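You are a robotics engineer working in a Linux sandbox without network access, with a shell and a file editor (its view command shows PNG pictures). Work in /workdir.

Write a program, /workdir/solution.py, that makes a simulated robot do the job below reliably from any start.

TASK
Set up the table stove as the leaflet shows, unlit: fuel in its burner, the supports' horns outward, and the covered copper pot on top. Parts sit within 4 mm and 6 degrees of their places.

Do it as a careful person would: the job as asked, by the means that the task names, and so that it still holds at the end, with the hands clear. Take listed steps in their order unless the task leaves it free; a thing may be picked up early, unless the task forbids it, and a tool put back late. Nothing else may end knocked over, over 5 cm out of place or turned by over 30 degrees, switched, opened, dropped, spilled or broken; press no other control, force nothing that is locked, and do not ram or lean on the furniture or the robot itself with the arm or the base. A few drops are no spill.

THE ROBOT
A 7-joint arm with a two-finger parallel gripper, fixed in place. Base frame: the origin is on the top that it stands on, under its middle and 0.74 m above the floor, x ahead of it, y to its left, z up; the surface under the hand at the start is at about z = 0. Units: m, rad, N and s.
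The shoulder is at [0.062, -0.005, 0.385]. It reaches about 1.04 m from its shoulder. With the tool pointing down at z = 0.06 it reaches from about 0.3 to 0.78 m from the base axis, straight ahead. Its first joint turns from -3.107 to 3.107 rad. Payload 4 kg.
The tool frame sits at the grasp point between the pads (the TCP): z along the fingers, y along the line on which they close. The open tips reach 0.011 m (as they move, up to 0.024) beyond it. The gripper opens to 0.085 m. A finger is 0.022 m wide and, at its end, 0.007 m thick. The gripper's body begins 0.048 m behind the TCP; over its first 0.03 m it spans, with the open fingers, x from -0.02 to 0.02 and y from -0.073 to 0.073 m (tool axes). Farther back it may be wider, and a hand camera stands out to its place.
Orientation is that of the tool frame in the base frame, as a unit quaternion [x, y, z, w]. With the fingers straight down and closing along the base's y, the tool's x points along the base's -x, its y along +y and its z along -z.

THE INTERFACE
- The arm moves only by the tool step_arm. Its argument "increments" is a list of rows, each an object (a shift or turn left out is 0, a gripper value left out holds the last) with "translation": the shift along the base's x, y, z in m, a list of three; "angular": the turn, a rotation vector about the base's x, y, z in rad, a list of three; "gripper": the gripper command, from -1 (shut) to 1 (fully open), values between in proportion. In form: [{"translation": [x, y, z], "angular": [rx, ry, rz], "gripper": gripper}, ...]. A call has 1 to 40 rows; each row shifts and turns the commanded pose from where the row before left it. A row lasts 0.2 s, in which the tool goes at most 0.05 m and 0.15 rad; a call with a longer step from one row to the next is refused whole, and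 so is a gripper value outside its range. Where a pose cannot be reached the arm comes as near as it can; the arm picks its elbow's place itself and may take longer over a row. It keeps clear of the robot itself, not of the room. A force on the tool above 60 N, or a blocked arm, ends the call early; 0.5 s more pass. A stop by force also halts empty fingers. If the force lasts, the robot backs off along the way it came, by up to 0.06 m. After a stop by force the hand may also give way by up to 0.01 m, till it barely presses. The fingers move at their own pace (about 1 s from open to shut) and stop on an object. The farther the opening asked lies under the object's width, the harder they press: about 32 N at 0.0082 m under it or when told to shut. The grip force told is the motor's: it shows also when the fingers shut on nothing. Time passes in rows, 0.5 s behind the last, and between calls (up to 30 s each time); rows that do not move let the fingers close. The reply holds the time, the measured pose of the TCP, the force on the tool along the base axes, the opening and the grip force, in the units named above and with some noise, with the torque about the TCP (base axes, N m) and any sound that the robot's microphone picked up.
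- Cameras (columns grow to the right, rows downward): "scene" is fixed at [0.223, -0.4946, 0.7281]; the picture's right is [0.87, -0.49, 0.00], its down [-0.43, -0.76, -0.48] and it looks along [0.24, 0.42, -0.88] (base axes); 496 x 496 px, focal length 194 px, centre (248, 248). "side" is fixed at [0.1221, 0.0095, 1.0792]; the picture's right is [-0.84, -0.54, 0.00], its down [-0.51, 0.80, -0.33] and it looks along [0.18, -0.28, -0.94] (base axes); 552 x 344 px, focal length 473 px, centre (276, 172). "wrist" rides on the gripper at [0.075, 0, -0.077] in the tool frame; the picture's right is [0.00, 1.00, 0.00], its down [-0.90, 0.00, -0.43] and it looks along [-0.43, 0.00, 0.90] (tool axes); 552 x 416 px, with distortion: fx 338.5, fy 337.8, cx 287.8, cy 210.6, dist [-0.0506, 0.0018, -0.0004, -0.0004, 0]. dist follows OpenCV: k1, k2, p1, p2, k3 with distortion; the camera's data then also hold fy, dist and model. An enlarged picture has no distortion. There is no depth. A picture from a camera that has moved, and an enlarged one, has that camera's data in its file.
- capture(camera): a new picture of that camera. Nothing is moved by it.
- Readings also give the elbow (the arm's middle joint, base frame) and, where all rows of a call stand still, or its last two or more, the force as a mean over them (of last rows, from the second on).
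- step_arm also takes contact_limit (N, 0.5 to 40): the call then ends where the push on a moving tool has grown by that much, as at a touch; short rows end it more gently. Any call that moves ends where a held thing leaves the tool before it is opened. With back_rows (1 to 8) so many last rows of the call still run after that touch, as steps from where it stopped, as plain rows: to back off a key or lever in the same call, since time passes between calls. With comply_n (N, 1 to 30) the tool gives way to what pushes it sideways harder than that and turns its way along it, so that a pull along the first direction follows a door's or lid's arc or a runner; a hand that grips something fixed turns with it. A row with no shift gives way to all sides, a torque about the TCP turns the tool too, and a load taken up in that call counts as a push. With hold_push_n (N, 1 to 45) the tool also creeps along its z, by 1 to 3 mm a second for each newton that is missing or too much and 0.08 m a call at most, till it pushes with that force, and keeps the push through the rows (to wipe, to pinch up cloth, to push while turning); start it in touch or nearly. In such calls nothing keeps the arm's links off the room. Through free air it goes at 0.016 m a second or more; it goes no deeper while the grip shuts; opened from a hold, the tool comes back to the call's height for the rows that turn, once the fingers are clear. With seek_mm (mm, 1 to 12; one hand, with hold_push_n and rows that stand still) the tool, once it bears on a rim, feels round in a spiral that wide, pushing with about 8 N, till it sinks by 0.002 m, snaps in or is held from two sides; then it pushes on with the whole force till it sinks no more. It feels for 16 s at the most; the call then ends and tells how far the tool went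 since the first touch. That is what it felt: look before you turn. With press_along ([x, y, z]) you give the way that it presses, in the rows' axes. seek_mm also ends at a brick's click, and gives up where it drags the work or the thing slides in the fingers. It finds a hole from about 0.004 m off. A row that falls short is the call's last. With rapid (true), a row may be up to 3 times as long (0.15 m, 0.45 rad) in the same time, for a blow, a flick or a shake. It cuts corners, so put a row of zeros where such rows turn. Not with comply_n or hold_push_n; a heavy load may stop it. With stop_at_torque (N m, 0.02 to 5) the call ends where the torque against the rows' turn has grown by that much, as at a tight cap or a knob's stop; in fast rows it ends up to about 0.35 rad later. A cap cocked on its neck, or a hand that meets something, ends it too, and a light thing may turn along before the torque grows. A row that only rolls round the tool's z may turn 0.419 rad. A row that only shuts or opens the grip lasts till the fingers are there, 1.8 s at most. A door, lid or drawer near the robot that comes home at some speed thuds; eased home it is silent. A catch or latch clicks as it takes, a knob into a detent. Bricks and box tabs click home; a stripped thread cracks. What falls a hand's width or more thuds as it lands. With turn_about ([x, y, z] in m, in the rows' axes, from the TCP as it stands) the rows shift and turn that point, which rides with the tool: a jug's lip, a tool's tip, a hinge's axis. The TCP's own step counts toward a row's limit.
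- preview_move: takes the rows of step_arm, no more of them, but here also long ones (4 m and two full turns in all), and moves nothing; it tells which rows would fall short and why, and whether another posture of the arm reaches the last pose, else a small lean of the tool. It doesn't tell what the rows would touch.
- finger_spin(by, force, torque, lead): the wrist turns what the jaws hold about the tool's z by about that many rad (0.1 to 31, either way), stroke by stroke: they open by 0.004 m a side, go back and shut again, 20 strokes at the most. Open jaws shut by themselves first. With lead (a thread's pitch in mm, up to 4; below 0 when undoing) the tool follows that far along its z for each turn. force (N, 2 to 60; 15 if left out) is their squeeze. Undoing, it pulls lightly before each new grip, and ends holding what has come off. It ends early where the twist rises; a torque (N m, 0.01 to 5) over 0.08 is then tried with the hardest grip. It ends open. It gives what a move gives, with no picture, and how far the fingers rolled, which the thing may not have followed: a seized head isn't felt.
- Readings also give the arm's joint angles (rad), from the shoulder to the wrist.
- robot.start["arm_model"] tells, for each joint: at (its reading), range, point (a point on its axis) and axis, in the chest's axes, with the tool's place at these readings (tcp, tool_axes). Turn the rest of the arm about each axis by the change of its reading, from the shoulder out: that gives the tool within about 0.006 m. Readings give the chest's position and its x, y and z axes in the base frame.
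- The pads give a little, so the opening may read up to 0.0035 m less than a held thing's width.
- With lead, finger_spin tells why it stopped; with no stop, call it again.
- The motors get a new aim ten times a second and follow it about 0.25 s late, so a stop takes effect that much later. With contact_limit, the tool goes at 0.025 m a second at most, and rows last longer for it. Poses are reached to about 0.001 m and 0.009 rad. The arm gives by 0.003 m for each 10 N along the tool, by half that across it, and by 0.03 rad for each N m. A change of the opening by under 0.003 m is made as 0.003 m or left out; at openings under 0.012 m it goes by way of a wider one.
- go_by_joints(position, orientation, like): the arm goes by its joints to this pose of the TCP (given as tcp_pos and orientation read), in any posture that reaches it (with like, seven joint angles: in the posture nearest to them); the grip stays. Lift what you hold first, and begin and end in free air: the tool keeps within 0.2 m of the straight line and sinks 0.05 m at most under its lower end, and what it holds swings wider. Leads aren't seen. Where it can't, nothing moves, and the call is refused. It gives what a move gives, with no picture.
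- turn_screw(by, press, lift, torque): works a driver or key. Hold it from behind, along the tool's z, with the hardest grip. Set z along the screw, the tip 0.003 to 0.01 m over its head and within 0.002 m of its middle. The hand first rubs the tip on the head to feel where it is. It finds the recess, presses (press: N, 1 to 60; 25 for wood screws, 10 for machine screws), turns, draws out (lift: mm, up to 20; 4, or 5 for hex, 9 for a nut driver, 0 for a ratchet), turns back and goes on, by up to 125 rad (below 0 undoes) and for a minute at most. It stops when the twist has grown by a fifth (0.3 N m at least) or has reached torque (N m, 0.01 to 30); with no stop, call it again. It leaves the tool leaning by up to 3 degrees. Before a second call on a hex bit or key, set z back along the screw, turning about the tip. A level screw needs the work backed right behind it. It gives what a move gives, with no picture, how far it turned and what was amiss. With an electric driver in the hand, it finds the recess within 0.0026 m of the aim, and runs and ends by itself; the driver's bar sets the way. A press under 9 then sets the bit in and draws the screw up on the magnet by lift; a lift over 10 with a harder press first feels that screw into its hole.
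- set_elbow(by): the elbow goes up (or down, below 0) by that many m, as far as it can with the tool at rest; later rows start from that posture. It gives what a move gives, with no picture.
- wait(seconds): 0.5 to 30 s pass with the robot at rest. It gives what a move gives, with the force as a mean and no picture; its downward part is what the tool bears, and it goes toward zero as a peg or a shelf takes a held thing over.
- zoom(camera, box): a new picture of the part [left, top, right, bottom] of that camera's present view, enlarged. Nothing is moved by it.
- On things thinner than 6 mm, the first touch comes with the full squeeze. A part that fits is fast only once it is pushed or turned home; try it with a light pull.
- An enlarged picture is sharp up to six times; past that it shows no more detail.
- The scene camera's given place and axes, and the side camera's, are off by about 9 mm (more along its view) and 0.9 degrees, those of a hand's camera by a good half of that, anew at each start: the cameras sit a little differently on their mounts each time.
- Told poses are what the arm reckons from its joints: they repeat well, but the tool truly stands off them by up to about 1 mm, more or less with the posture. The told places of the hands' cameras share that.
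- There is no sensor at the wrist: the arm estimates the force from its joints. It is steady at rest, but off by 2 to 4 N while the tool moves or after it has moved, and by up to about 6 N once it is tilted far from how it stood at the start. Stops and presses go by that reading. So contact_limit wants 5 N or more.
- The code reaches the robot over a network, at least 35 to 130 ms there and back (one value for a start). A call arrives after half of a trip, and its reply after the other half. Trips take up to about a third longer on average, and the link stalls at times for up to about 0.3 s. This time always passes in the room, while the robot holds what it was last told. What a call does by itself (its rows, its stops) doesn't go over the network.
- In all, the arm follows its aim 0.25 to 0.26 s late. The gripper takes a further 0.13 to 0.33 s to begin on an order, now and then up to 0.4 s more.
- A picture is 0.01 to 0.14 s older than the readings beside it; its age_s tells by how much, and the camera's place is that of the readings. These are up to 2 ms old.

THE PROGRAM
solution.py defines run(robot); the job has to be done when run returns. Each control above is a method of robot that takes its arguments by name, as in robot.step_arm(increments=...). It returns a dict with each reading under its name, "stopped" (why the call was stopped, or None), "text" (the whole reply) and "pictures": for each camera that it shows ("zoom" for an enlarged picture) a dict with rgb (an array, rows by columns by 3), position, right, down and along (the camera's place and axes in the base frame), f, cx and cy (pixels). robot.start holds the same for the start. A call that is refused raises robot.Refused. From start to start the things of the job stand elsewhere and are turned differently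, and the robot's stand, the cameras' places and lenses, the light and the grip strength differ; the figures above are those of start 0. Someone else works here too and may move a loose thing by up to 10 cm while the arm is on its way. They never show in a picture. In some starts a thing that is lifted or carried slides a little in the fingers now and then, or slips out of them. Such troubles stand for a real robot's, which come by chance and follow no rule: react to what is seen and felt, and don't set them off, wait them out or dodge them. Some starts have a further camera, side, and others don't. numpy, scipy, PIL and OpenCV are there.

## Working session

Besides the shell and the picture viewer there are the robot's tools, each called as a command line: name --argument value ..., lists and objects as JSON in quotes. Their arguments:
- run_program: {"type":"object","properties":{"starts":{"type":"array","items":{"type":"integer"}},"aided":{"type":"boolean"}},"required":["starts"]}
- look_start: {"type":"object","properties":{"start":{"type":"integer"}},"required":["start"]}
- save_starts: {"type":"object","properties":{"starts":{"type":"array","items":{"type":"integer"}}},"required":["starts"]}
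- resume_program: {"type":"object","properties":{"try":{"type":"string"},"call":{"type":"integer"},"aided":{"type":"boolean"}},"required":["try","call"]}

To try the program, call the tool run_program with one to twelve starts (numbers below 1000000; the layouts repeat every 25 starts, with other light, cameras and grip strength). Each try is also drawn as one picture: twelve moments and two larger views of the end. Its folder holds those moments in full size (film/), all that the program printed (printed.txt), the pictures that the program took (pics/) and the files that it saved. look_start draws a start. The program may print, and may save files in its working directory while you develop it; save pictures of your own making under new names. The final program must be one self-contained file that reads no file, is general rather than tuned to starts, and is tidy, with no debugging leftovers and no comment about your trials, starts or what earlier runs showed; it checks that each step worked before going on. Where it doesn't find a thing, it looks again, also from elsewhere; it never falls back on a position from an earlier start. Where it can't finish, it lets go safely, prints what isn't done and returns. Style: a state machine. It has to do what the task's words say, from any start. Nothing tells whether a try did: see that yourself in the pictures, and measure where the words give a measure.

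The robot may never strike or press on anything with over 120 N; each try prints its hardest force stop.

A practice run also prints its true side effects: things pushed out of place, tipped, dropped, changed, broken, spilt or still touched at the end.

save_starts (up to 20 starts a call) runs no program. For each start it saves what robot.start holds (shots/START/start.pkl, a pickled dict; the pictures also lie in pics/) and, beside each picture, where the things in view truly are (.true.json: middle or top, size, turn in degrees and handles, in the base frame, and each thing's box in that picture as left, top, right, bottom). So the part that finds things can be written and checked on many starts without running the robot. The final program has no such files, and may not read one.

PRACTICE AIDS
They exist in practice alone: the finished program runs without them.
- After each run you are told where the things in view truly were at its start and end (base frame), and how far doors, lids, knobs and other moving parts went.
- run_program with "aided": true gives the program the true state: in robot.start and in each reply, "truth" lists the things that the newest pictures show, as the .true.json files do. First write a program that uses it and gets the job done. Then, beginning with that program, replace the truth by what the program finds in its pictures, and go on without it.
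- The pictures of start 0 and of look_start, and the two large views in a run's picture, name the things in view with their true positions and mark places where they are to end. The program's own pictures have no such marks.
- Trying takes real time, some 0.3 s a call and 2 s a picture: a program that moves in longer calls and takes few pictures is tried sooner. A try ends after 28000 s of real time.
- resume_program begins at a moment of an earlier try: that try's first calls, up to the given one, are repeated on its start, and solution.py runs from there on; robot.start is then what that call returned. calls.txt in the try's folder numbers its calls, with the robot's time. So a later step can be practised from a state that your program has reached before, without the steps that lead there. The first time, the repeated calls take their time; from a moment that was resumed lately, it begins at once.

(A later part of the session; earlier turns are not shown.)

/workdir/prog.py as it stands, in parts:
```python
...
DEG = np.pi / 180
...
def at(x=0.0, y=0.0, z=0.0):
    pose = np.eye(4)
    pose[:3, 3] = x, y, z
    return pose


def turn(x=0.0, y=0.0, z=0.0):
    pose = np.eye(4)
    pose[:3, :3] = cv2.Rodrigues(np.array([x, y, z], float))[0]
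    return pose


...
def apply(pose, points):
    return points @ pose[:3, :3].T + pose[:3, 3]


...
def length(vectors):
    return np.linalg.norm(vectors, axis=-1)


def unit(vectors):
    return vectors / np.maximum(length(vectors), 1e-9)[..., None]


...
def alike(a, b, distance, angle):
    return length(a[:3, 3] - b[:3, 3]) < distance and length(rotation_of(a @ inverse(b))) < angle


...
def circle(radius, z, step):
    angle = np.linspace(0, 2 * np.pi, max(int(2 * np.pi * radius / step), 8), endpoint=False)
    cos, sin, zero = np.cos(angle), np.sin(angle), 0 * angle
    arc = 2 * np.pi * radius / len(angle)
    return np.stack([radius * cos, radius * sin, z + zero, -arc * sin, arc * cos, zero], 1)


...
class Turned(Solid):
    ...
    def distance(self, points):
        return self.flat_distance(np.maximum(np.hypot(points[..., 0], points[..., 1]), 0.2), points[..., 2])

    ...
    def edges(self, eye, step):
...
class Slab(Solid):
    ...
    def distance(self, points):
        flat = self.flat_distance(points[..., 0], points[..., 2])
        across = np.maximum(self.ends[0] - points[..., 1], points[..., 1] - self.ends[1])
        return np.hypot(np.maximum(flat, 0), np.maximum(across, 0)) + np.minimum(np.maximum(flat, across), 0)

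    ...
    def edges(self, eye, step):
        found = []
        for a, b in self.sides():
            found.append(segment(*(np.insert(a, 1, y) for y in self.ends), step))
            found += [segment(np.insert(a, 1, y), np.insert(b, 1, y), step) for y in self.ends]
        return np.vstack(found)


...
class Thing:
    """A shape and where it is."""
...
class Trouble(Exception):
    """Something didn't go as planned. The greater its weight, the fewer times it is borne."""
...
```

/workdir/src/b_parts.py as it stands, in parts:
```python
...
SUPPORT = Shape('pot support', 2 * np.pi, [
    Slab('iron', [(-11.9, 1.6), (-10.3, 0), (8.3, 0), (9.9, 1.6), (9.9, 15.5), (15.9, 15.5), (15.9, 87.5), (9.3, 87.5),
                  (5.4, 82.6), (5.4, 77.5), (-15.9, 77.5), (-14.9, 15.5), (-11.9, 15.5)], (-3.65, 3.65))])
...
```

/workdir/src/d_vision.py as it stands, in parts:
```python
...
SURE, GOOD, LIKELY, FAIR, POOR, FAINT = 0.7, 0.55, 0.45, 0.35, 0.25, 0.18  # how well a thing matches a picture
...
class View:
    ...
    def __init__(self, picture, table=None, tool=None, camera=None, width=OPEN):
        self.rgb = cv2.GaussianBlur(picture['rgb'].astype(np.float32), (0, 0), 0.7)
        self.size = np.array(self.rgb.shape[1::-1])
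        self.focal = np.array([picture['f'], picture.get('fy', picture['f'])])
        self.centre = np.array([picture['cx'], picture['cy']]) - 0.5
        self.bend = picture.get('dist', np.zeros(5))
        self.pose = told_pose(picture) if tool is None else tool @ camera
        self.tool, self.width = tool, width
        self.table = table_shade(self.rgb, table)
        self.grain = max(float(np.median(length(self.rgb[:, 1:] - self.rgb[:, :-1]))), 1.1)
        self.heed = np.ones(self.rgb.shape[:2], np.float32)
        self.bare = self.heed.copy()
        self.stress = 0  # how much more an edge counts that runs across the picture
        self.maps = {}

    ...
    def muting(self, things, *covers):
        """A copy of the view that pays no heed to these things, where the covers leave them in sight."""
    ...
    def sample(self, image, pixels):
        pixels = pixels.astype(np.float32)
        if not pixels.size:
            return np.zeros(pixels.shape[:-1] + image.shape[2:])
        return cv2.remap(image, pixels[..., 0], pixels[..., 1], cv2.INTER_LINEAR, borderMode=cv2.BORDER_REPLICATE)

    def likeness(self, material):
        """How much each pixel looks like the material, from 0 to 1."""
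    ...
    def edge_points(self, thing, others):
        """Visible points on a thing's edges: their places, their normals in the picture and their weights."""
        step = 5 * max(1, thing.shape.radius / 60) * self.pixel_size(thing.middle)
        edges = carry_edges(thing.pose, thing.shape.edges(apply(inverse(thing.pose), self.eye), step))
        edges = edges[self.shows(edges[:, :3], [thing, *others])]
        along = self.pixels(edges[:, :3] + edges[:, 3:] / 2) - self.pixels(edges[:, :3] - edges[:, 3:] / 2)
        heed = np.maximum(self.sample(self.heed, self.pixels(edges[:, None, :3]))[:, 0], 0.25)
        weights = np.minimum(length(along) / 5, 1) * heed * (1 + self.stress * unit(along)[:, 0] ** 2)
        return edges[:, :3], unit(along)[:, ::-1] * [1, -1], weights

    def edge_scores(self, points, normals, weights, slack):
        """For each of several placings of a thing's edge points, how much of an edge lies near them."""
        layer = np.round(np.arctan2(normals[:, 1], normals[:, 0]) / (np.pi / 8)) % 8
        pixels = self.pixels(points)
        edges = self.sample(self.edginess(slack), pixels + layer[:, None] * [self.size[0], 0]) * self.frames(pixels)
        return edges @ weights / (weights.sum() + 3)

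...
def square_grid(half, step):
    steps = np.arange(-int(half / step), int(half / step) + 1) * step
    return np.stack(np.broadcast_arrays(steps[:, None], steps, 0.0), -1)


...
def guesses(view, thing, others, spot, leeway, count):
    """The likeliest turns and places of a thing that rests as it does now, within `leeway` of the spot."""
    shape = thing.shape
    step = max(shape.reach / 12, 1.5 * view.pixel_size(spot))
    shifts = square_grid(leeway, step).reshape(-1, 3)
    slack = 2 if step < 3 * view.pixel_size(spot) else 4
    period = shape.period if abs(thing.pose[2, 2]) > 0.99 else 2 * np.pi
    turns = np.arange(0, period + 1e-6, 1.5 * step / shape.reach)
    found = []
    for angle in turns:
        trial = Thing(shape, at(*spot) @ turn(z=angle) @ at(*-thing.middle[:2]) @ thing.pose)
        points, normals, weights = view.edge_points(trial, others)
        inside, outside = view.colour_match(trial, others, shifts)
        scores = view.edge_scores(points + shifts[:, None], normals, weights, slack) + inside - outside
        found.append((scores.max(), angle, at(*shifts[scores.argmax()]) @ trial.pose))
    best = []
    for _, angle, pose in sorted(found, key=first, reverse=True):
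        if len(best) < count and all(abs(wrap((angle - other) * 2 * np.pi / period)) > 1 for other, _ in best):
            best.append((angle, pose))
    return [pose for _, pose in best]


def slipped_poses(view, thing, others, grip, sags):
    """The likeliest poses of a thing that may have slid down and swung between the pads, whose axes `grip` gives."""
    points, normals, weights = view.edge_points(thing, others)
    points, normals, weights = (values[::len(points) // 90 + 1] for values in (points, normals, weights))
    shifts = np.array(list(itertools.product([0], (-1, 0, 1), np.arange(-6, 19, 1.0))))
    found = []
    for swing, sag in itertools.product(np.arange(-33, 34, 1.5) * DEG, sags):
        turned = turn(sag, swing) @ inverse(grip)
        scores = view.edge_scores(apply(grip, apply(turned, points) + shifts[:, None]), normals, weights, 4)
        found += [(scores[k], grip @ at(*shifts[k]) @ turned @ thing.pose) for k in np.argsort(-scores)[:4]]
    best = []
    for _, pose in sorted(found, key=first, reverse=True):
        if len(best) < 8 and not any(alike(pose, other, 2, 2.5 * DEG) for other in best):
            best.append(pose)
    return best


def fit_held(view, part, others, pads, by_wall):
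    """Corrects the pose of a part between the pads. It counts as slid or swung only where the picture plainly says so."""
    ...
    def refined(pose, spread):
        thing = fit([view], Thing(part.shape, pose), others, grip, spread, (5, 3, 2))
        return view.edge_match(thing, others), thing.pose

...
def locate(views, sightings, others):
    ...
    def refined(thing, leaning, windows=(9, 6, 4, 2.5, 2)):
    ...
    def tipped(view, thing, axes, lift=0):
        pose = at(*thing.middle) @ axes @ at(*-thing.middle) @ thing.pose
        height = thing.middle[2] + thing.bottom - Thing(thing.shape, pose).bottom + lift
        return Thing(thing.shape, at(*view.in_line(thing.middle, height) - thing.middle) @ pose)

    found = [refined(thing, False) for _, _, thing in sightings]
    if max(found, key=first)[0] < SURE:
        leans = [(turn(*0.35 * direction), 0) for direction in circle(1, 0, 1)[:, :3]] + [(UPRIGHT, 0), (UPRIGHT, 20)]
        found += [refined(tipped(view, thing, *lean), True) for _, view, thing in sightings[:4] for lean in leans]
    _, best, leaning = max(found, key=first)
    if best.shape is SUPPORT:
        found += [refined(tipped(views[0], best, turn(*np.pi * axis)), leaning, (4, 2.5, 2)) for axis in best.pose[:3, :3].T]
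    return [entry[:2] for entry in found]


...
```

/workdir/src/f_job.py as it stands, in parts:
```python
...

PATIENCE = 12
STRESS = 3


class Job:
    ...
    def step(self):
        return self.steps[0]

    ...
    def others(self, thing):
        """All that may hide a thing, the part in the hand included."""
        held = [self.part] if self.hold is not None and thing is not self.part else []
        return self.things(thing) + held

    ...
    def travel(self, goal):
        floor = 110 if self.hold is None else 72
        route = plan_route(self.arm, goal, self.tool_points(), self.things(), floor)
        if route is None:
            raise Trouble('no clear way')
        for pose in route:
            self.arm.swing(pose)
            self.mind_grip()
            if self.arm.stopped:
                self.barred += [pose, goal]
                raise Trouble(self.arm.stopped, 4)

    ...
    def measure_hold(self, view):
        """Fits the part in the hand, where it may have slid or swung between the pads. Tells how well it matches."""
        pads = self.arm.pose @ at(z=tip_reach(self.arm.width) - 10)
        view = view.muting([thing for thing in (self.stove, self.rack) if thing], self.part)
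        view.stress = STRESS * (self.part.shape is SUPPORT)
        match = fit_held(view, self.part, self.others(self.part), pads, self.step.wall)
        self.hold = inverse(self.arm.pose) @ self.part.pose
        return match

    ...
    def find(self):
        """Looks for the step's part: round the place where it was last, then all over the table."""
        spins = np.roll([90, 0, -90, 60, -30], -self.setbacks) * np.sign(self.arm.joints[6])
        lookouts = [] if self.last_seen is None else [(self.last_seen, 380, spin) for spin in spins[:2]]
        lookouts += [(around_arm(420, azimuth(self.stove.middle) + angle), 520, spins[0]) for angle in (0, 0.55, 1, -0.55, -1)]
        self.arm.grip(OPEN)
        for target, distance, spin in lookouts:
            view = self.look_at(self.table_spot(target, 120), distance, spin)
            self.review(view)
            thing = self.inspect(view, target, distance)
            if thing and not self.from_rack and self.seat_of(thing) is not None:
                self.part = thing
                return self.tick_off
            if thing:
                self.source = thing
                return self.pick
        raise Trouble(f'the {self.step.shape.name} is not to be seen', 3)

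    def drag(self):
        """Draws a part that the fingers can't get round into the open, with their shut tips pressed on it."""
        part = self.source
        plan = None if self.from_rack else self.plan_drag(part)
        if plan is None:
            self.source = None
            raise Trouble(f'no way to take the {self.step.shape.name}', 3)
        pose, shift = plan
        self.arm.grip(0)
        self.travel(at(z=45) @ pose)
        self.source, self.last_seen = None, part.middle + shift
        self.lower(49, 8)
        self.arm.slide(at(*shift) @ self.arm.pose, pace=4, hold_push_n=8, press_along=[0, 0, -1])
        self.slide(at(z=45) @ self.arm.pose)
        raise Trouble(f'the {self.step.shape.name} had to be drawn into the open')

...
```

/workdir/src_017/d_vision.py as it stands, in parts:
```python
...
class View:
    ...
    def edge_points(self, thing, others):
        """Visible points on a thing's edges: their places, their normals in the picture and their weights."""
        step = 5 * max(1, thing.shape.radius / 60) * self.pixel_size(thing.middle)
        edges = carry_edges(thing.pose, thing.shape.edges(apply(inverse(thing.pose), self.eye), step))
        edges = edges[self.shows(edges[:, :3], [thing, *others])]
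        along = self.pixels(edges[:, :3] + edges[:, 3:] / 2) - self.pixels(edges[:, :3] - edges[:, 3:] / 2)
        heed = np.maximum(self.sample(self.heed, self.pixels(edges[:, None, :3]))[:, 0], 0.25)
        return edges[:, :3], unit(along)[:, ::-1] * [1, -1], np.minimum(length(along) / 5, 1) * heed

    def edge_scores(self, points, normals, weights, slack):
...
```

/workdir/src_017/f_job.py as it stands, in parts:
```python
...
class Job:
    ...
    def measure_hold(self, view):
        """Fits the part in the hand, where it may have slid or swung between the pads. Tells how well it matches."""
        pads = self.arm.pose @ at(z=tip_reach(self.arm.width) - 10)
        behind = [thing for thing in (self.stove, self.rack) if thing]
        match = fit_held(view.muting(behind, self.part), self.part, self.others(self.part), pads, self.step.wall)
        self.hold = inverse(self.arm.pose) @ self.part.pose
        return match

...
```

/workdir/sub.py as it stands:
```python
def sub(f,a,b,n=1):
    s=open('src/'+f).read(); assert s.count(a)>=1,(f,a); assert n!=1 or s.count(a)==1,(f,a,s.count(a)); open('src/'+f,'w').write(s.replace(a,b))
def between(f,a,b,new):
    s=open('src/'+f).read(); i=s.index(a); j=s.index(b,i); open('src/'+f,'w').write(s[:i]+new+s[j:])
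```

```bash
cd /workdir && python3 - <<'E'
from sub import *
sub('d_vision.py','''        self.stress = 0  # how much more an edge counts that runs across the picture
''','')
sub('d_vision.py','''        weights = np.minimum(length(along) / 5, 1) * heed * (1 + self.stress * unit(along)[:, 0] ** 2)
        return edges[:, :3], unit(along)[:, ::-1] * [1, -1], weights
''','''        return edges[:, :3], unit(along)[:, ::-1] * [1, -1], np.minimum(length(along) / 5, 1) * heed
''')
sub('f_job.py','''        view = view.muting([thing for thing in (self.stove, self.rack) if thing], self.part)
        view.stress = STRESS * (self.part.shape is SUPPORT)
        match = fit_held(view, self.part, self.others(self.part), pads, self.step.wall)
''','''        behind = [thing for thing in (self.stove, self.rack) if thing]
        match = fit_held(view.muting(behind, self.part), self.part, self.others(self.part), pads, self.step.wall)
''')
sub('f_job.py','PATIENCE = 12\nSTRESS = 3\n','PATIENCE = 20\n')
sub('f_job.py','''is not to be seen', 3)''','''is not to be seen', 6)''')
sub('f_job.py','''no way to take the {self.step.shape.name}', 3)''','''no way to take the {self.step.shape.name}', 6)''')
sub('f_job.py','''raise Trouble(self.arm.stopped, 4)''','''raise Trouble(self.arm.stopped, 6)''')
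sub('d_vision.py','''    def edge_scores(self, points, normals, weights, slack):
        """For each of several placings of a thing's edge points, how much of an edge lies near them."""
        layer = np.round(np.arctan2(normals[:, 1], normals[:, 0]) / (np.pi / 8)) % 8
        pixels = self.pixels(points)
''','''    def edge_scores(self, pixels, normals, weights, slack):
        """For each of several placings of a thing's edge points, how much of an edge lies near them."""
        layer = np.round(np.arctan2(normals[:, 1], normals[:, 0]) / (np.pi / 8)) % 8
''')
sub('d_vision.py','view.edge_scores(points + shifts[:, None], normals','view.edge_scores(view.pixels(points + shifts[:, None]), normals')
sub('d_vision.py','view.edge_scores(apply(grip, apply(turned, points) + shifts[:, None]), normals','view.edge_scores(view.pixels(apply(grip, apply(turned, points) + shifts[:, None])), normals')
sub('d_vision.py','''    best = []
    for _, pose in sorted(found, key=first, reverse=True):
        if len(best) < 8 and not any(alike(pose, other, 2, 2.5 * DEG) for other in best):
            best.append(pose)
    return best
''','''    return distinct(found, 8, 2, 2.5 * DEG)


def tumbled_poses(views, shape, others, spot):
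    """The likeliest poses of a thing that may lean any way near the spot, by all the views together."""
    middles = (square_grid(45, 3)[..., None, :] + np.outer(np.arange(9, 75, 3), [0, 0, 1])).reshape(-1, 3) + spot * [1, 1, 0]
    middles = middles[np.min([other.distance(middles) for other in others], 0) > 1]
    centre, cells, found = middles.mean(0), [], []
    for view in views:
        shifts, index = np.unique(np.round((view.pixels(middles) - view.pixels(centre)) / 4) * 4, axis=0, return_inverse=True)
        cells.append((view, shifts[:, None], index.ravel(), view.likeness(shape.material) * view.heed))
    for lean in np.arange(7.5, 90, 15) * DEG:
        for direction, roll in itertools.product(circle(np.sin(lean), 0, 0.26)[:, :3], np.arange(0, 180, 15) * DEG):
            trial = Thing(shape, at(*centre) @ turn(*lean * unit(direction)) @ turn(z=roll) @ at(*-shape.middle))
            scores = 0
            for view, shifts, index, colour in cells:
                points, normals, weights = view.edge_points(trial, [])
                faces = view.pixels(apply(trial.pose, shape.skins[0][1][::4]))
                scores = scores + (view.edge_scores(view.pixels(points[::2]) + shifts, normals[::2], weights[::2], 6)
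                                   + 0.5 * view.sample(colour, faces + shifts).mean(1))[index]
            found.append((scores.max(), at(*middles[scores.argmax()] - centre) @ trial.pose))
    return distinct(found, 14, 12, 25 * DEG)
''')
sub('d_vision.py','''def slipped_poses(''','''def distinct(rated, count, distance, angle):
    """The best of some rated poses, none of them much like another."""
    best = []
    for _, pose in sorted(rated, key=first, reverse=True):
        if len(best) < count and not any(alike(pose, other, distance, angle) for other in best):
            best.append(pose)
    return best


def slipped_poses(''')
sub('d_vision.py','''    _, best, leaning = max(found, key=first)
    if best.shape is SUPPORT:
        found += [refined(tipped(views[0], best, turn(*np.pi * axis)), leaning, (4, 2.5, 2)) for axis in best.pose[:3, :3].T]
''','''    quality, best, _ = max(found, key=first)
    if best.shape is SUPPORT:
        if quality < GOOD:
            found += [refined(Thing(SUPPORT, pose), True) for pose in tumbled_poses(views[1:], SUPPORT, others, best.middle)]
        for _, best, leaning in sorted(found, key=first, reverse=True)[:1 if quality > GOOD else 6]:
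            found += [refined(tipped(views[0], best, turn(*np.pi * axis)), leaning, (6, 4, 2.5, 2)) for axis in best.pose[:3, :3].T]
''')
E
./build.sh; export OMP_NUM_THREADS=1; (python3 t_insp.py 018_start248:126,132,234,290 > s1.log; cp v/a.png v/b.png) & sleep 100; python3 t_insp.py 018_start240:147,153,175,299 >s2.log; wait; cat s1.log s2.log; ls v/a.png v/b.png
```

```text
018_start248 126 0.49 [648. 109.  56.] [0.29 0.55 0.78] 49 [(0.64, 0.92), (0.79, 0.73), (0.67, 0.44)] 28.5s
018_start248 126 0.36 [649. 110.  57.] [-0.32 -0.55  0.77] -131 [(0.48, 0.88), (0.6, 0.69), (0.51, 0.45)] 28.5s
018_start248 132 0.39 [648. 109.  56.] [0.29 0.55 0.78] 49 [(0.61, 0.72), (0.75, 0.78), (0.47, 0.43)] 36.1s
018_start248 132 0.29 [649. 109.  57.] [-0.31 -0.55  0.78] -131 [(0.46, 0.7), (0.52, 0.63), (0.38, 0.53)] 36.1s
018_start248 234 0.48 [676. 110.  51.] [0.   0.11 0.99] 60 [(0.56, 0.62), (0.51, 0.57), (0.69, 0.64)] 35.7s
018_start248 234 0.44 [648. 109.  56.] [0.29 0.55 0.78] 49 [(0.63, 0.72), (0.75, 0.78), (0.59, 0.49)] 35.8s
018_start248 290 0.43 [651. 106.  62.] [0.29 0.55 0.79] 49 [(0.55, 0.71), (0.49, 0.43), (0.66, 0.78)] 35.3s
018_start248 290 0.39 [651. 106.  62.] [-0.3  -0.55  0.78] -131 [(0.46, 0.71), (0.51, 0.45), (0.58, 0.67)] 35.4s
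018_start240 147 0.49 [  51. -220.   31.] [-0.86  0.27 -0.42] -169 [(0.78, 0.61), (0.69, 0.73), (0.58, 0.4)] 42.1s
018_start240 147 0.44 [  49. -221.   32.] [ 0.85 -0.29 -0.43] 8 [(0.64, 0.6), (0.68, 0.76), (0.63, 0.31)] 42.1s
018_start240 153 0.42 [  58. -217.   27.] [-0.89 -0.09  0.44] -146 [(0.69, 0.64), (0.51, 0.45), (0.48, 0.64)] 29.0s
018_start240 153 0.31 [  59. -215.   25.] [0.88 0.11 0.46] 32 [(0.62, 0.62), (0.45, 0.53), (0.53, 0.71)] 29.0s
018_start240 175 0.5 [  50. -216.   34.] [ 0.79 -0.49 -0.38] -15 [(0.5, 0.7), (0.78, 0.75), (0.44, 0.65)] 36.3s
018_start240 175 0.48 [  53. -216.   36.] [-0.81  0.51 -0.3 ] 157 [(0.54, 0.69), (0.76, 0.74), (0.36, 0.75)] 36.3s
018_start240 299 0.47 [  47. -224.   33.] [ 0.85 -0.27 -0.46] 13 [(0.71, 0.69), (0.57, 0.27), (0.73, 0.75)] 41.1s
018_start240 299 0.44 [  48. -224.   34.] [-0.82  0.27 -0.5 ] -164 [(0.71, 0.66), (0.42, 0.3), (0.65, 0.76)] 41.1s
v/a.png
v/b.png
```

```bash
cd /workdir; ls; wc -l src/*.py devtail.py; cat build.sh; cat devtail.py
```

```text
ba.py
build.sh
cal.pkl
cal2.npy
cam.py
col.pkl
col2.pkl
common.py
devhead.py
devtail.py
dims.py
dv.py
hv.py
lg.py
m2.py
mont.py
notes.py
pics
pics.py
prof.out
prog.py
replay.py
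rp.py
runs
s1.log
s2.log
shots
show.py
snap.py
snap12.pkl
snaps
solution.py
src
src_014b
src_016
src_017
start0
sub.py
sup.pkl
t.py
t_cand.py
t_check.py
t_col.py
t_find.py
t_flip.py
t_hand.py
t_hand2.py
t_hand3.py
t_hand4.py
t_hold.py
t_insp.py
t_leaf.py
t_nov.py
t_plan.py
t_pot.py
t_room.py
t_stress.py
t_stress2.py
t_sup.py
t_why.py
v
  304 src/a_geometry.py
   65 src/b_parts.py
  158 src/c_hand.py
  513 src/d_vision.py
  199 src/e_plan.py
  592 src/f_job.py
   79 devtail.py
 1910 total
#!/bin/bash
# build.sh [dev]: joins src/*.py into prog.py (for offline tests) and solution.py
cd /workdir; cat src/*.py > prog.py
if [ "$1" = dev ]; then cat prog.py devtail.py > solution.py; elif [ "$1" = final ]; then cp prog.py solution.py; fi


# ---- dev logging
import pickle, time, traceback
class Tap:
    def __init__(s, robot): s._r=robot; s.start=robot.start; s.Refused=robot.Refused; s.log=[('start',{},robot.start)]
    def __getattr__(s,name):
        f=getattr(s._r,name)
        def call(**kw):
            try: r=f(**kw)
            except s.Refused as e:
                s.log.append((name,kw,str(e))); print('#%d REFUSED'%(len(s.log)-1),name,str(e)[:80],np.round(kw.get('like',0),2)); raise
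            s.log.append((name,kw,r))
            if r.get('stopped'): (print if 'changed by as much' not in r['stopped'] else lambda *a:NOTES.append(a[0]+' touch '+str(r['force'])))('#%d'%(len(s.log)-1),name,'stopped:',r['stopped'][:150],r['width'])
            return r
        return call
def run(robot):
    np.set_printoptions(precision=2,suppress=True,linewidth=200)
    t=Tap(robot); w=time.time()
    try:
        hooks(t)
        Job(t).run()
    except Exception: traceback.print_exc(file=__import__('sys').stdout)
    finally:
        pickle.dump(t.log,open('log.pkl','wb')); pickle.dump(SNAPS,open('snaps.pkl','wb')); open('notes.txt','w').write('\n'.join(x for i,x in enumerate(NOTES) if not i or x!=NOTES[i-1])); print('calls',len(t.log),'t',[e[2]['t'] for e in t.log if isinstance(e[2],dict) and 't' in e[2]][-1],'wall %.0f'%(time.time()-w))
def hooks(t):
    def wrapm(name,after):
        f=getattr(Job,name)
        def g(self,*a,**k):
            before=dict(self.__dict__)
            try: r=None; r=f(self,*a,**k); return r
            finally:
                try: after(self,before,r,*a)
                except Exception as e: print('hook',name,repr(e))
        g.__name__=name; setattr(Job,name,g)
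    def six(T): return np.r_[T[:3,3],rotation_of(T)/DEG].round(1).tolist()
    def n(): return '#%d'%(len(t.log)-1)
    def mh(s,b,r,view):
        P=at(z=15); d=inverse(P)@s.hold@inverse(b['hold'])@P
        note(n(),'hold',six(d),'q %.2f w %.1f kept %.2f slid %.2f'%(r,s.arm.width,*fit_held.log[:2]))
    def note(*a): t.notes.append(' '.join(str(x) for x in a))
    t.notes=NOTES
    wrapm('measure_hold',mh)
    wrapm('see_stove',lambda s,b,r,view:note('   stove',six(inverse(s.stove.pose)@r),'q %.2f'%view.edge_match(Thing(s.stove.shape,r),s.others(s.stove))))
    wrapm('height_over',lambda s,b,r,T:note(n(),'at',six(inverse(T)@s.arm.pose@s.hold)))
    wrapm('check',lambda s,b,r:note(n(),'check',six(s.debug[0]),np.round(np.hstack(s.debug[1:]),2)))
    wrapm('pick',lambda s,b,r:note(n(),'picked',s.step.shape.name,round(s.debug[0],2),six(s.debug[1])) if r==s.place else print(n(),'no grasp') if r else 0)
    wrapm('measure',lambda s,b,r:print('camera',six(inverse(b['camera'])@s.camera),'found',len(s.movables())))
    wrapm('inspect',lambda s,b,r,*a:print(n(),'found' if r else 'not found',['%.2f %d %d %d up %.2f %.2f %.2f'%(q,*x.middle,*x.pose[2,:3]) for q,x in sorted(s.debug,key=first)[::-1][:1]]) if s.debug is not b.get('debug') else 0)
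    look=Job.look
    def parts(x):
        return x.shape.name,x.pose.copy(),[(S.name,m.pose) for m in x.shape.solids if isinstance(m,Moved) for S in (CUP,BLOCK,SPREADER,SUPPORT,RING,POT,LID) if m.solid is S.solids[0]]
    def snapping(s):
        v=look(s); fr=__import__('sys')._getframe(1); caller=fr.f_code.co_name
        if caller=='look_at': caller=fr.f_back.f_code.co_name
        SNAPS.append(dict(i=len(t.log)-1,state=caller,tool=s.arm.pose,width=s.arm.width,camera=s.camera,table=s.table,step=s.step.shape.name if s.steps else None,sw=s.step.width,full=list(s.full_slots),last=s.last_seen,
            things=[parts(x) for x in s.things()],hold=s.hold,part=None if s.part is None else s.part.pose.copy(),joints=s.arm.joints,bare=list(s.bare_spots)))
        return v
    Job.look=snapping; Job.debug=None
    rng=np.random.default_rng(int(t.start['pictures']['wrist']['rgb'].sum()))
    todo={k for k,p in DROPS.items() if rng.random()<p}
    travel=Job.travel
    def dropping(s,goal):
        k=10-len(s.steps)
        if s.hold is None or k not in todo: return travel(s,goal)
        todo.discard(k); f=rng.uniform(0.05,1)**1.7
        route=[s.arm.pose]+plan_route(s.arm,goal,s.tool_points(),s.things(),72)
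        d=np.r_[0,np.cumsum([length((a-b)[:3,3]) for a,b in zip(route,route[1:])])]; j=np.searchsorted(d,f*d[-1]); u=(f*d[-1]-d[j-1])/(d[j]-d[j-1])
        for p in route[1:j]: s.arm.swing(p)
        a,b=(s.arm.joints if j==1 else posture(route[j-1])),posture(route[j]); s.arm.swing(tool_pose(a+u*(b-a)))
        print(n(),'PRACTICE DROP',s.step.shape.name,six(inverse(s.stove.pose)@s.arm.pose@s.hold)[:3])
        s.arm.grip(min(s.step.width+14,OPEN)); s.mind_grip()
    Job.travel=dropping
DROPS={0:.15,1:.15,2:.2,3:.6,4:.5,5:.5,6:.6,7:.3,8:.3,9:.3}
NOTES=[];SNAPS=[]
_print=print
def print(*a,**k):
    NOTES.append(' '.join(str(x) for x in a))
    if not str(a[0]).endswith('in place'): _print(*a,**k)
```

```bash
cd /workdir; cat src/a_geometry.py src/b_parts.py
```

```text
"""Sets up the table stove: fuel cup, fuel, flame spreader, supports, trivet ring, pot and lid.

Parts are found by fitting their known shapes to the wrist camera's pictures, on the table, in the
hand and in place. Lengths are in mm, angles in rad, and poses are 4 x 4 matrices in the base frame.
"""
import copy
import dataclasses
import functools
import itertools
import operator

import cv2
import numpy as np
from scipy.spatial.transform import Rotation

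DEG = np.pi / 180
UPRIGHT = np.eye(4)
first = operator.itemgetter(0)


# ---------------------------------------------------------------- poses

def at(x=0.0, y=0.0, z=0.0):
    pose = np.eye(4)
    pose[:3, 3] = x, y, z
    return pose


def turn(x=0.0, y=0.0, z=0.0):
    pose = np.eye(4)
    pose[:3, :3] = cv2.Rodrigues(np.array([x, y, z], float))[0]
    return pose


HALF_TURN = turn(z=np.pi)


def offset(six):
    return at(*six[:3]) @ turn(*six[3:])


def inverse(pose):
    back = np.eye(4)
    back[:3, :3] = pose[:3, :3].T
    back[:3, 3] = -pose[:3, 3] @ pose[:3, :3]
    return back


def apply(pose, points):
    return points @ pose[:3, :3].T + pose[:3, 3]


def rotation_of(pose):
    return Rotation.from_matrix(pose[:3, :3]).as_rotvec()


def heading(pose):
    return np.arctan2(pose[1, 0], pose[0, 0])


def turned_like(pose, model):
    """The pose, turned by quarter turns about its z to face as nearly as it can like the model."""
    return pose @ turn(z=np.round((heading(model) - heading(pose)) / (np.pi / 2)) * np.pi / 2)


def length(vectors):
    return np.linalg.norm(vectors, axis=-1)


def unit(vectors):
    return vectors / np.maximum(length(vectors), 1e-9)[..., None]


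def wrap(angle):
    return (angle + np.pi) % (2 * np.pi) - np.pi


def alike(a, b, distance, angle):
    return length(a[:3, 3] - b[:3, 3]) < distance and length(rotation_of(a @ inverse(b))) < angle


def between(a, b):
    return np.arccos(np.clip(a @ b, -1, 1))


# ---------------------------------------------------------------- shapes

def segment(a, b, step):
    """Points along a straight edge, each with the piece of the edge that it stands for."""
    a, b = np.asarray(a, float), np.asarray(b, float)
    count = max(int(length(b - a) / step), 1)
    points = a + np.outer((np.arange(count) + 1) / (count + 1), b - a)
    return np.hstack([points, np.tile((b - a) / (count + 1), (count, 1))])


def circle(radius, z, step):
    angle = np.linspace(0, 2 * np.pi, max(int(2 * np.pi * radius / step), 8), endpoint=False)
    cos, sin, zero = np.cos(angle), np.sin(angle), 0 * angle
    arc = 2 * np.pi * radius / len(angle)
    return np.stack([radius * cos, radius * sin, z + zero, -arc * sin, arc * cos, zero], 1)


def carry_edges(pose, edges):
    return np.hstack([apply(pose, edges[:, :3]), edges[:, 3:] @ pose[:3, :3].T])


class Solid:
    """A body of one material, made from a flat outline."""

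    def __init__(self, material, outline):
        self.material = material
        self.outline = np.array(outline, float)
        self.low, self.high = self.outline.min(0) - 4, self.outline.max(0) + 4
        self.cell = max(0.2, (self.high - self.low).max() / 500)
        grid = np.stack(np.meshgrid(*(np.arange(a, b + self.cell, self.cell)
                                      for a, b in zip(self.low, self.high)), indexing='ij'), -1)
        nearest, inside = np.inf, False
        for a, b in self.sides():
            along = np.clip((grid - a) @ (b - a) / ((b - a) @ (b - a)), 0, 1)
            if self.is_face(a, b):
                nearest = np.minimum(nearest, length(grid - a - along[..., None] * (b - a)))
            if a[1] != b[1]:
                crossing = a[0] + (grid[..., 1] - a[1]) * (b[0] - a[0]) / (b[1] - a[1])
                inside = inside ^ (((a[1] > grid[..., 1]) != (b[1] > grid[..., 1])) & (grid[..., 0] < crossing))
        self.field = np.where(inside, -nearest, nearest)

    def sides(self):
        return zip(self.outline, np.roll(self.outline, -1, 0))

    def is_face(self, a, b):
        return True

    def flat_distance(self, u, v):
        near_u, near_v = np.clip(u, self.low[0], self.high[0]), np.clip(v, self.low[1], self.high[1])
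        inner = self.field[((near_u - self.low[0]) / self.cell + 0.5).astype(int),
                           ((near_v - self.low[1]) / self.cell + 0.5).astype(int)]
        return inner + np.hypot(u - near_u, v - near_v)


class Turned(Solid):
    """An outline (radius, z), anticlockwise, turned round z.

    Of its corners, the `rims` show as edges from any side, the `soft` ones only against what lies behind them.
    """

    def __init__(self, material, outline, rims=(), soft=()):
        super().__init__(material, outline)
        self.rims, self.soft = rims, soft

    def is_face(self, a, b):
        return a[0] > 0 or b[0] > 0

    def distance(self, points):
        return self.flat_distance(np.maximum(np.hypot(points[..., 0], points[..., 1]), 0.2), points[..., 2])

    def skin(self, step):
        return np.vstack([circle(r, z, step)[:, :3] for a, b in self.sides() if self.is_face(a, b)
                          for r, z in segment(a, b, step)[:, :2]])

    def corners(self, step):
        return np.vstack([circle(r, z, step)[:, :3] for r, z in self.outline if r > 0])

    def edges(self, eye, step):
        found = [circle(*self.outline[k], step) for k in self.rims]
        for k in self.soft:
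            rim, (radius, z) = circle(*self.outline[k], step), self.outline[k]
            sight = np.stack([z - eye[2] + 0 * rim[:, 0], rim[:, :2] @ eye[:2] / radius - radius], 1)
            found.append(rim[(sight @ np.diff(self.outline[k - 1:k + 2], axis=0).T).prod(1) < 0])
        for a, b in self.sides():
            if b[1] - a[1] > 5:
                grazing = (a[0] + (b[0] - a[0]) / (b[1] - a[1]) * (eye[2] - a[1])) / (np.hypot(*eye[:2]) + 1e-6)
                for side in (-1, 1) if abs(grazing) < 0.95 else ():
                    swing = turn(z=np.arctan2(eye[1], eye[0]) + side * np.arccos(grazing))
                    found.append(segment(*apply(swing, np.array([[a[0], 0, a[1]], [b[0], 0, b[1]]])), step))
        return np.vstack(found or [np.zeros((0, 6))])


class Slab(Solid):
    """An outline (x, z) drawn out along y, between the two ends."""

    def __init__(self, material, outline, ends):
        super().__init__(material, outline)
        self.ends = ends

    def distance(self, points):
        flat = self.flat_distance(points[..., 0], points[..., 2])
        across = np.maximum(self.ends[0] - points[..., 1], points[..., 1] - self.ends[1])
        return np.hypot(np.maximum(flat, 0), np.maximum(across, 0)) + np.minimum(np.maximum(flat, across), 0)

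    def skin(self, step):
        rim = np.vstack([segment(a, b, step)[:, :2] for a, b in self.sides()])
        face = np.array(list(itertools.product(*(segment([a], [b], step)[:, 0]
                                                 for a, b in zip(self.outline.min(0), self.outline.max(0))))))
        face = face[self.flat_distance(*face.T) < -1]
        return np.vstack([np.insert(rim, 1, y, 1) for y in segment(self.ends[:1], self.ends[1:], step)[:, 0]]
                         + [np.insert(face, 1, y, 1) for y in self.ends])

    def corners(self, step):
        return np.vstack([self.edges(None, step)[:, :3]] + [np.insert(self.outline, 1, y, 1) for y in self.ends])

    def edges(self, eye, step):
        found = []
        for a, b in self.sides():
            found.append(segment(*(np.insert(a, 1, y) for y in self.ends), step))
            found += [segment(np.insert(a, 1, y), np.insert(b, 1, y), step) for y in self.ends]
        return np.vstack(found)


def box(material, x, y, z):
    return Slab(material, [(x[0], z[0]), (x[1], z[0]), (x[1], z[1]), (x[0], z[1])], y)


class Wire:
    """A round wire, bent along a line of points."""

    def __init__(self, material, line, radius):
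        self.material, self.radius = material, radius
        self.pieces = list(zip(line, line[1:]))

    def core(self, step):
        return np.vstack([segment(a, b, step)[:, :3] for a, b in self.pieces])

    def distance(self, points):
        return np.min([length(points - a - np.clip((points - a) @ (b - a) / ((b - a) @ (b - a)), 0, 1)[..., None] * (b - a))
                       for a, b in self.pieces], 0) - self.radius

    def skin(self, step):
        return self.core(step) + [0, 0, self.radius]

    def corners(self, step):
        return np.vstack([self.core(step) + way * self.radius for way in (*np.eye(3), *-np.eye(3))])

    def edges(self, eye, step):
        sides = [(a, b, unit(np.cross(b - a, eye - a)) * self.radius) for a, b in self.pieces]
        return np.vstack([segment(a + way * side, b + way * side, step) for a, b, side in sides for way in (1, -1)])


class Moved:
    """A solid at another pose."""

    def __init__(self, solid, pose):
        self.solid, self.pose, self.back, self.material = solid, pose, inverse(pose), solid.material

    def distance(self, points):
        return self.solid.distance(apply(self.back, points))

    def skin(self, step):
        return apply(self.pose, self.solid.skin(step))

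    def corners(self, step):
        return apply(self.pose, self.solid.corners(step))

    def edges(self, eye, step):
        return carry_edges(self.pose, self.solid.edges(apply(self.back, eye), step))


class Shape:
    """Solids that make up one thing, and the corners of the holes in its top. Its origin is under its middle.

    It looks the same again after a turn by `period` about its z; a round shape has the period 0.
    """

    def __init__(self, name, period, solids, holes=()):
        self.name, self.period, self.solids, self.holes = name, period, solids, holes
        self.material = solids[0].material
        self.corners = np.vstack([solid.corners(6) for solid in solids])
        self.outline = self.corners[::max(len(self.corners) // 60, 1)]
        self.height = self.corners[:, 2].max()
        self.radius = length(self.corners[:, :2]).max()
        self.middle = np.array([0, 0, self.height / 2])
        self.reach = length(self.corners - self.middle).max()
        self.skins = [(solid.material, solid.skin(self.reach / 8)) for solid in solids]

    def plus(self, other, pose):
        return Shape(self.name, 2 * np.pi, self.solids + [Moved(solid, pose) for solid in other.solids], self.holes)

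    def distance(self, points):
        return np.min([solid.distance(points) for solid in self.solids], 0)

    def edges(self, eye, step):
        return np.vstack([solid.edges(eye, step) for solid in self.solids]
                         + [segment(hole[k - 1], hole[k], step) for hole in self.holes for k in range(4)])


class Thing:
    """A shape and where it is."""

    def __init__(self, shape, pose):
        self.shape, self.pose = shape, pose

    @property
    def middle(self):
        return apply(self.pose, self.shape.middle)

    @property
    def corners(self):
        return apply(self.pose, self.shape.corners)

    @property
    def bottom(self):
        return self.corners[:, 2].min()

    def distance(self, points):
        return self.shape.distance(apply(inverse(self.pose), points))


# ---------------------------------------------------------------- the kit

PLATE_TOP, RACK_TOP = 33.8, 22.0
RACK_SLOTS = [at(1, y, 6.5) for y in (-63, -21, 21, 63)]
STOVE_SLOTS = [turn(z=k * np.pi / 2) @ at(66, 0, 18.3) for k in range(4)]


def openings(slots):
    return [apply(slot, np.array([(-13, -5, 15.5), (11, -5, 15.5), (11, 5, 15.5), (-13, 5, 15.5)])) for slot in slots]


def pot_handles():
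    half = np.array([(70, 22.5, 42.4), (95.5, 20, 48), (99.2, 16, 48.8)])
    return [Wire('brass', np.vstack([half, half[::-1] * [1, -1, 1]]) * [side, 1, 1], 2.9) for side in (1, -1)]


BASE = Shape('stove base', np.pi / 2, [
    box('iron', (-83.5, 83.5), (-83.5, 83.5), (11.6, PLATE_TOP)),
    box('walnut', (-95, 95), (-95, 95), (1.3, 11.6)),
    Turned('iron', [(27.4, PLATE_TOP), (31, PLATE_TOP), (31, 39.6), (27.4, 39.6)], (2, 3))], openings(STOVE_SLOTS))
CUP = Shape('fuel cup', 0, [
    Turned('steel', [(0, 0), (25, 0), (25, 24), (22, 24), (22, 9.3), (0, 9.3)], (1, 2, 3))])
BLOCK = Shape('fuel block', 0, [
    Turned('pink', [(0, 0), (17.3, 0), (18.3, 1), (18.3, 25.3), (17.2, 27), (0, 27)], (2, 3))])
SPREADER = Shape('flame spreader', 0, [
    Turned('brass', [(32, 0), (35, 0), (35, 36), (16.1, 43.3), (7.4, 43.3), (7.4, 52), (0, 52), (0, 41), (16, 41),
                     (32, 34)], (1, 2, 3, 5))])
SUPPORT = Shape('pot support', 2 * np.pi, [
    Slab('iron', [(-11.9, 1.6), (-10.3, 0), (8.3, 0), (9.9, 1.6), (9.9, 15.5), (15.9, 15.5), (15.9, 87.5), (9.3, 87.5),
                  (5.4, 82.6), (5.4, 77.5), (-15.9, 77.5), (-14.9, 15.5), (-11.9, 15.5)], (-3.65, 3.65))])
RING = Shape('trivet ring', 0, [
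    Turned('steel', [(54, 0), (69.9, 0), (69.9, 11.6), (67.95, 14), (55.2, 14), (54, 12.8)], (2, 3, 4))])
POT_BODY = Shape('pot body', 0, [
    Turned('copper', [(0, 0), (52, 0), (52, 9), (61, 9), (66.5, 14), (74.4, 56), (70.7, 56), (62.8, 17), (48.2, 11.6),
                      (46.3, 3.8), (0, 3.8)], (5, 6, 7, 8, 9))])
POT = Shape('copper pot', np.pi, POT_BODY.solids + pot_handles())
LID = Shape('wooden pot lid', 0, [
    Turned('beech', [(0, 0), (67, 0), (67, 6.3), (75.2, 6.3), (75.2, 13.6), (0, 13.6)], soft=(3, 4)),
    Turned('walnut', [(0, 13.6), (11, 13.6), (14.7, 21.9), (14.7, 31.8), (13.5, 34), (0, 34)], (4,), soft=(2, 3))])
LEAFLET = Shape('leaflet', 2 * np.pi, [Slab('paper', [(-96.5, 0), (96, 0), (55, 265)], (-210, 210))])
RACK = Shape('support holder', np.pi, [box('beech', (-30, 30), (-85, 85), (0.7, RACK_TOP))], openings(RACK_SLOTS))
STAND = Shape('robot stand', 2 * np.pi, [
    box('iron', (-90, 122), (-150, 216), (67, 102)), Turned('iron', [(0, 0), (122, 0), (122, 67), (0, 67)])])
POST = Shape('post', 0, [Turned('iron', [(0, 0), (45, 0), (45, 600), (0, 600)])])

# The table's corners, and the walls behind it and at its end, as seen from the leaflet.
TABLE_LOW, TABLE_HIGH = np.array([-690, -560, 0]), np.array([95, 900, 0])
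WALLS = Shape('walls', 2 * np.pi, [box('paper', (TABLE_HIGH[0], 400), (-900, 1500), (0, 1200)),
                                   box('paper', (-1500, 400), (-900, TABLE_LOW[1]), (0, 1200))])


def rack_with(slots):
    shape = RACK
    for slot in slots:
        shape = shape.plus(SUPPORT, slot)
    return shape


def rests(shape, ground):
    """The poses in which a part may come to rest on level ground."""
    turns = {CUP: [(90, 0), (180, 0)], BLOCK: [(90, 0)], SPREADER: [(90, 0), (150, 0)], SUPPORT: [(90, 0), (0, 90)]}
    tipped = [turn(x * DEG, y * DEG) for x, y in [(0, 0), *turns.get(shape, [])]]
    return [at(z=ground - apply(pose, shape.corners)[:, 2].min()) @ pose for pose in tipped]
```

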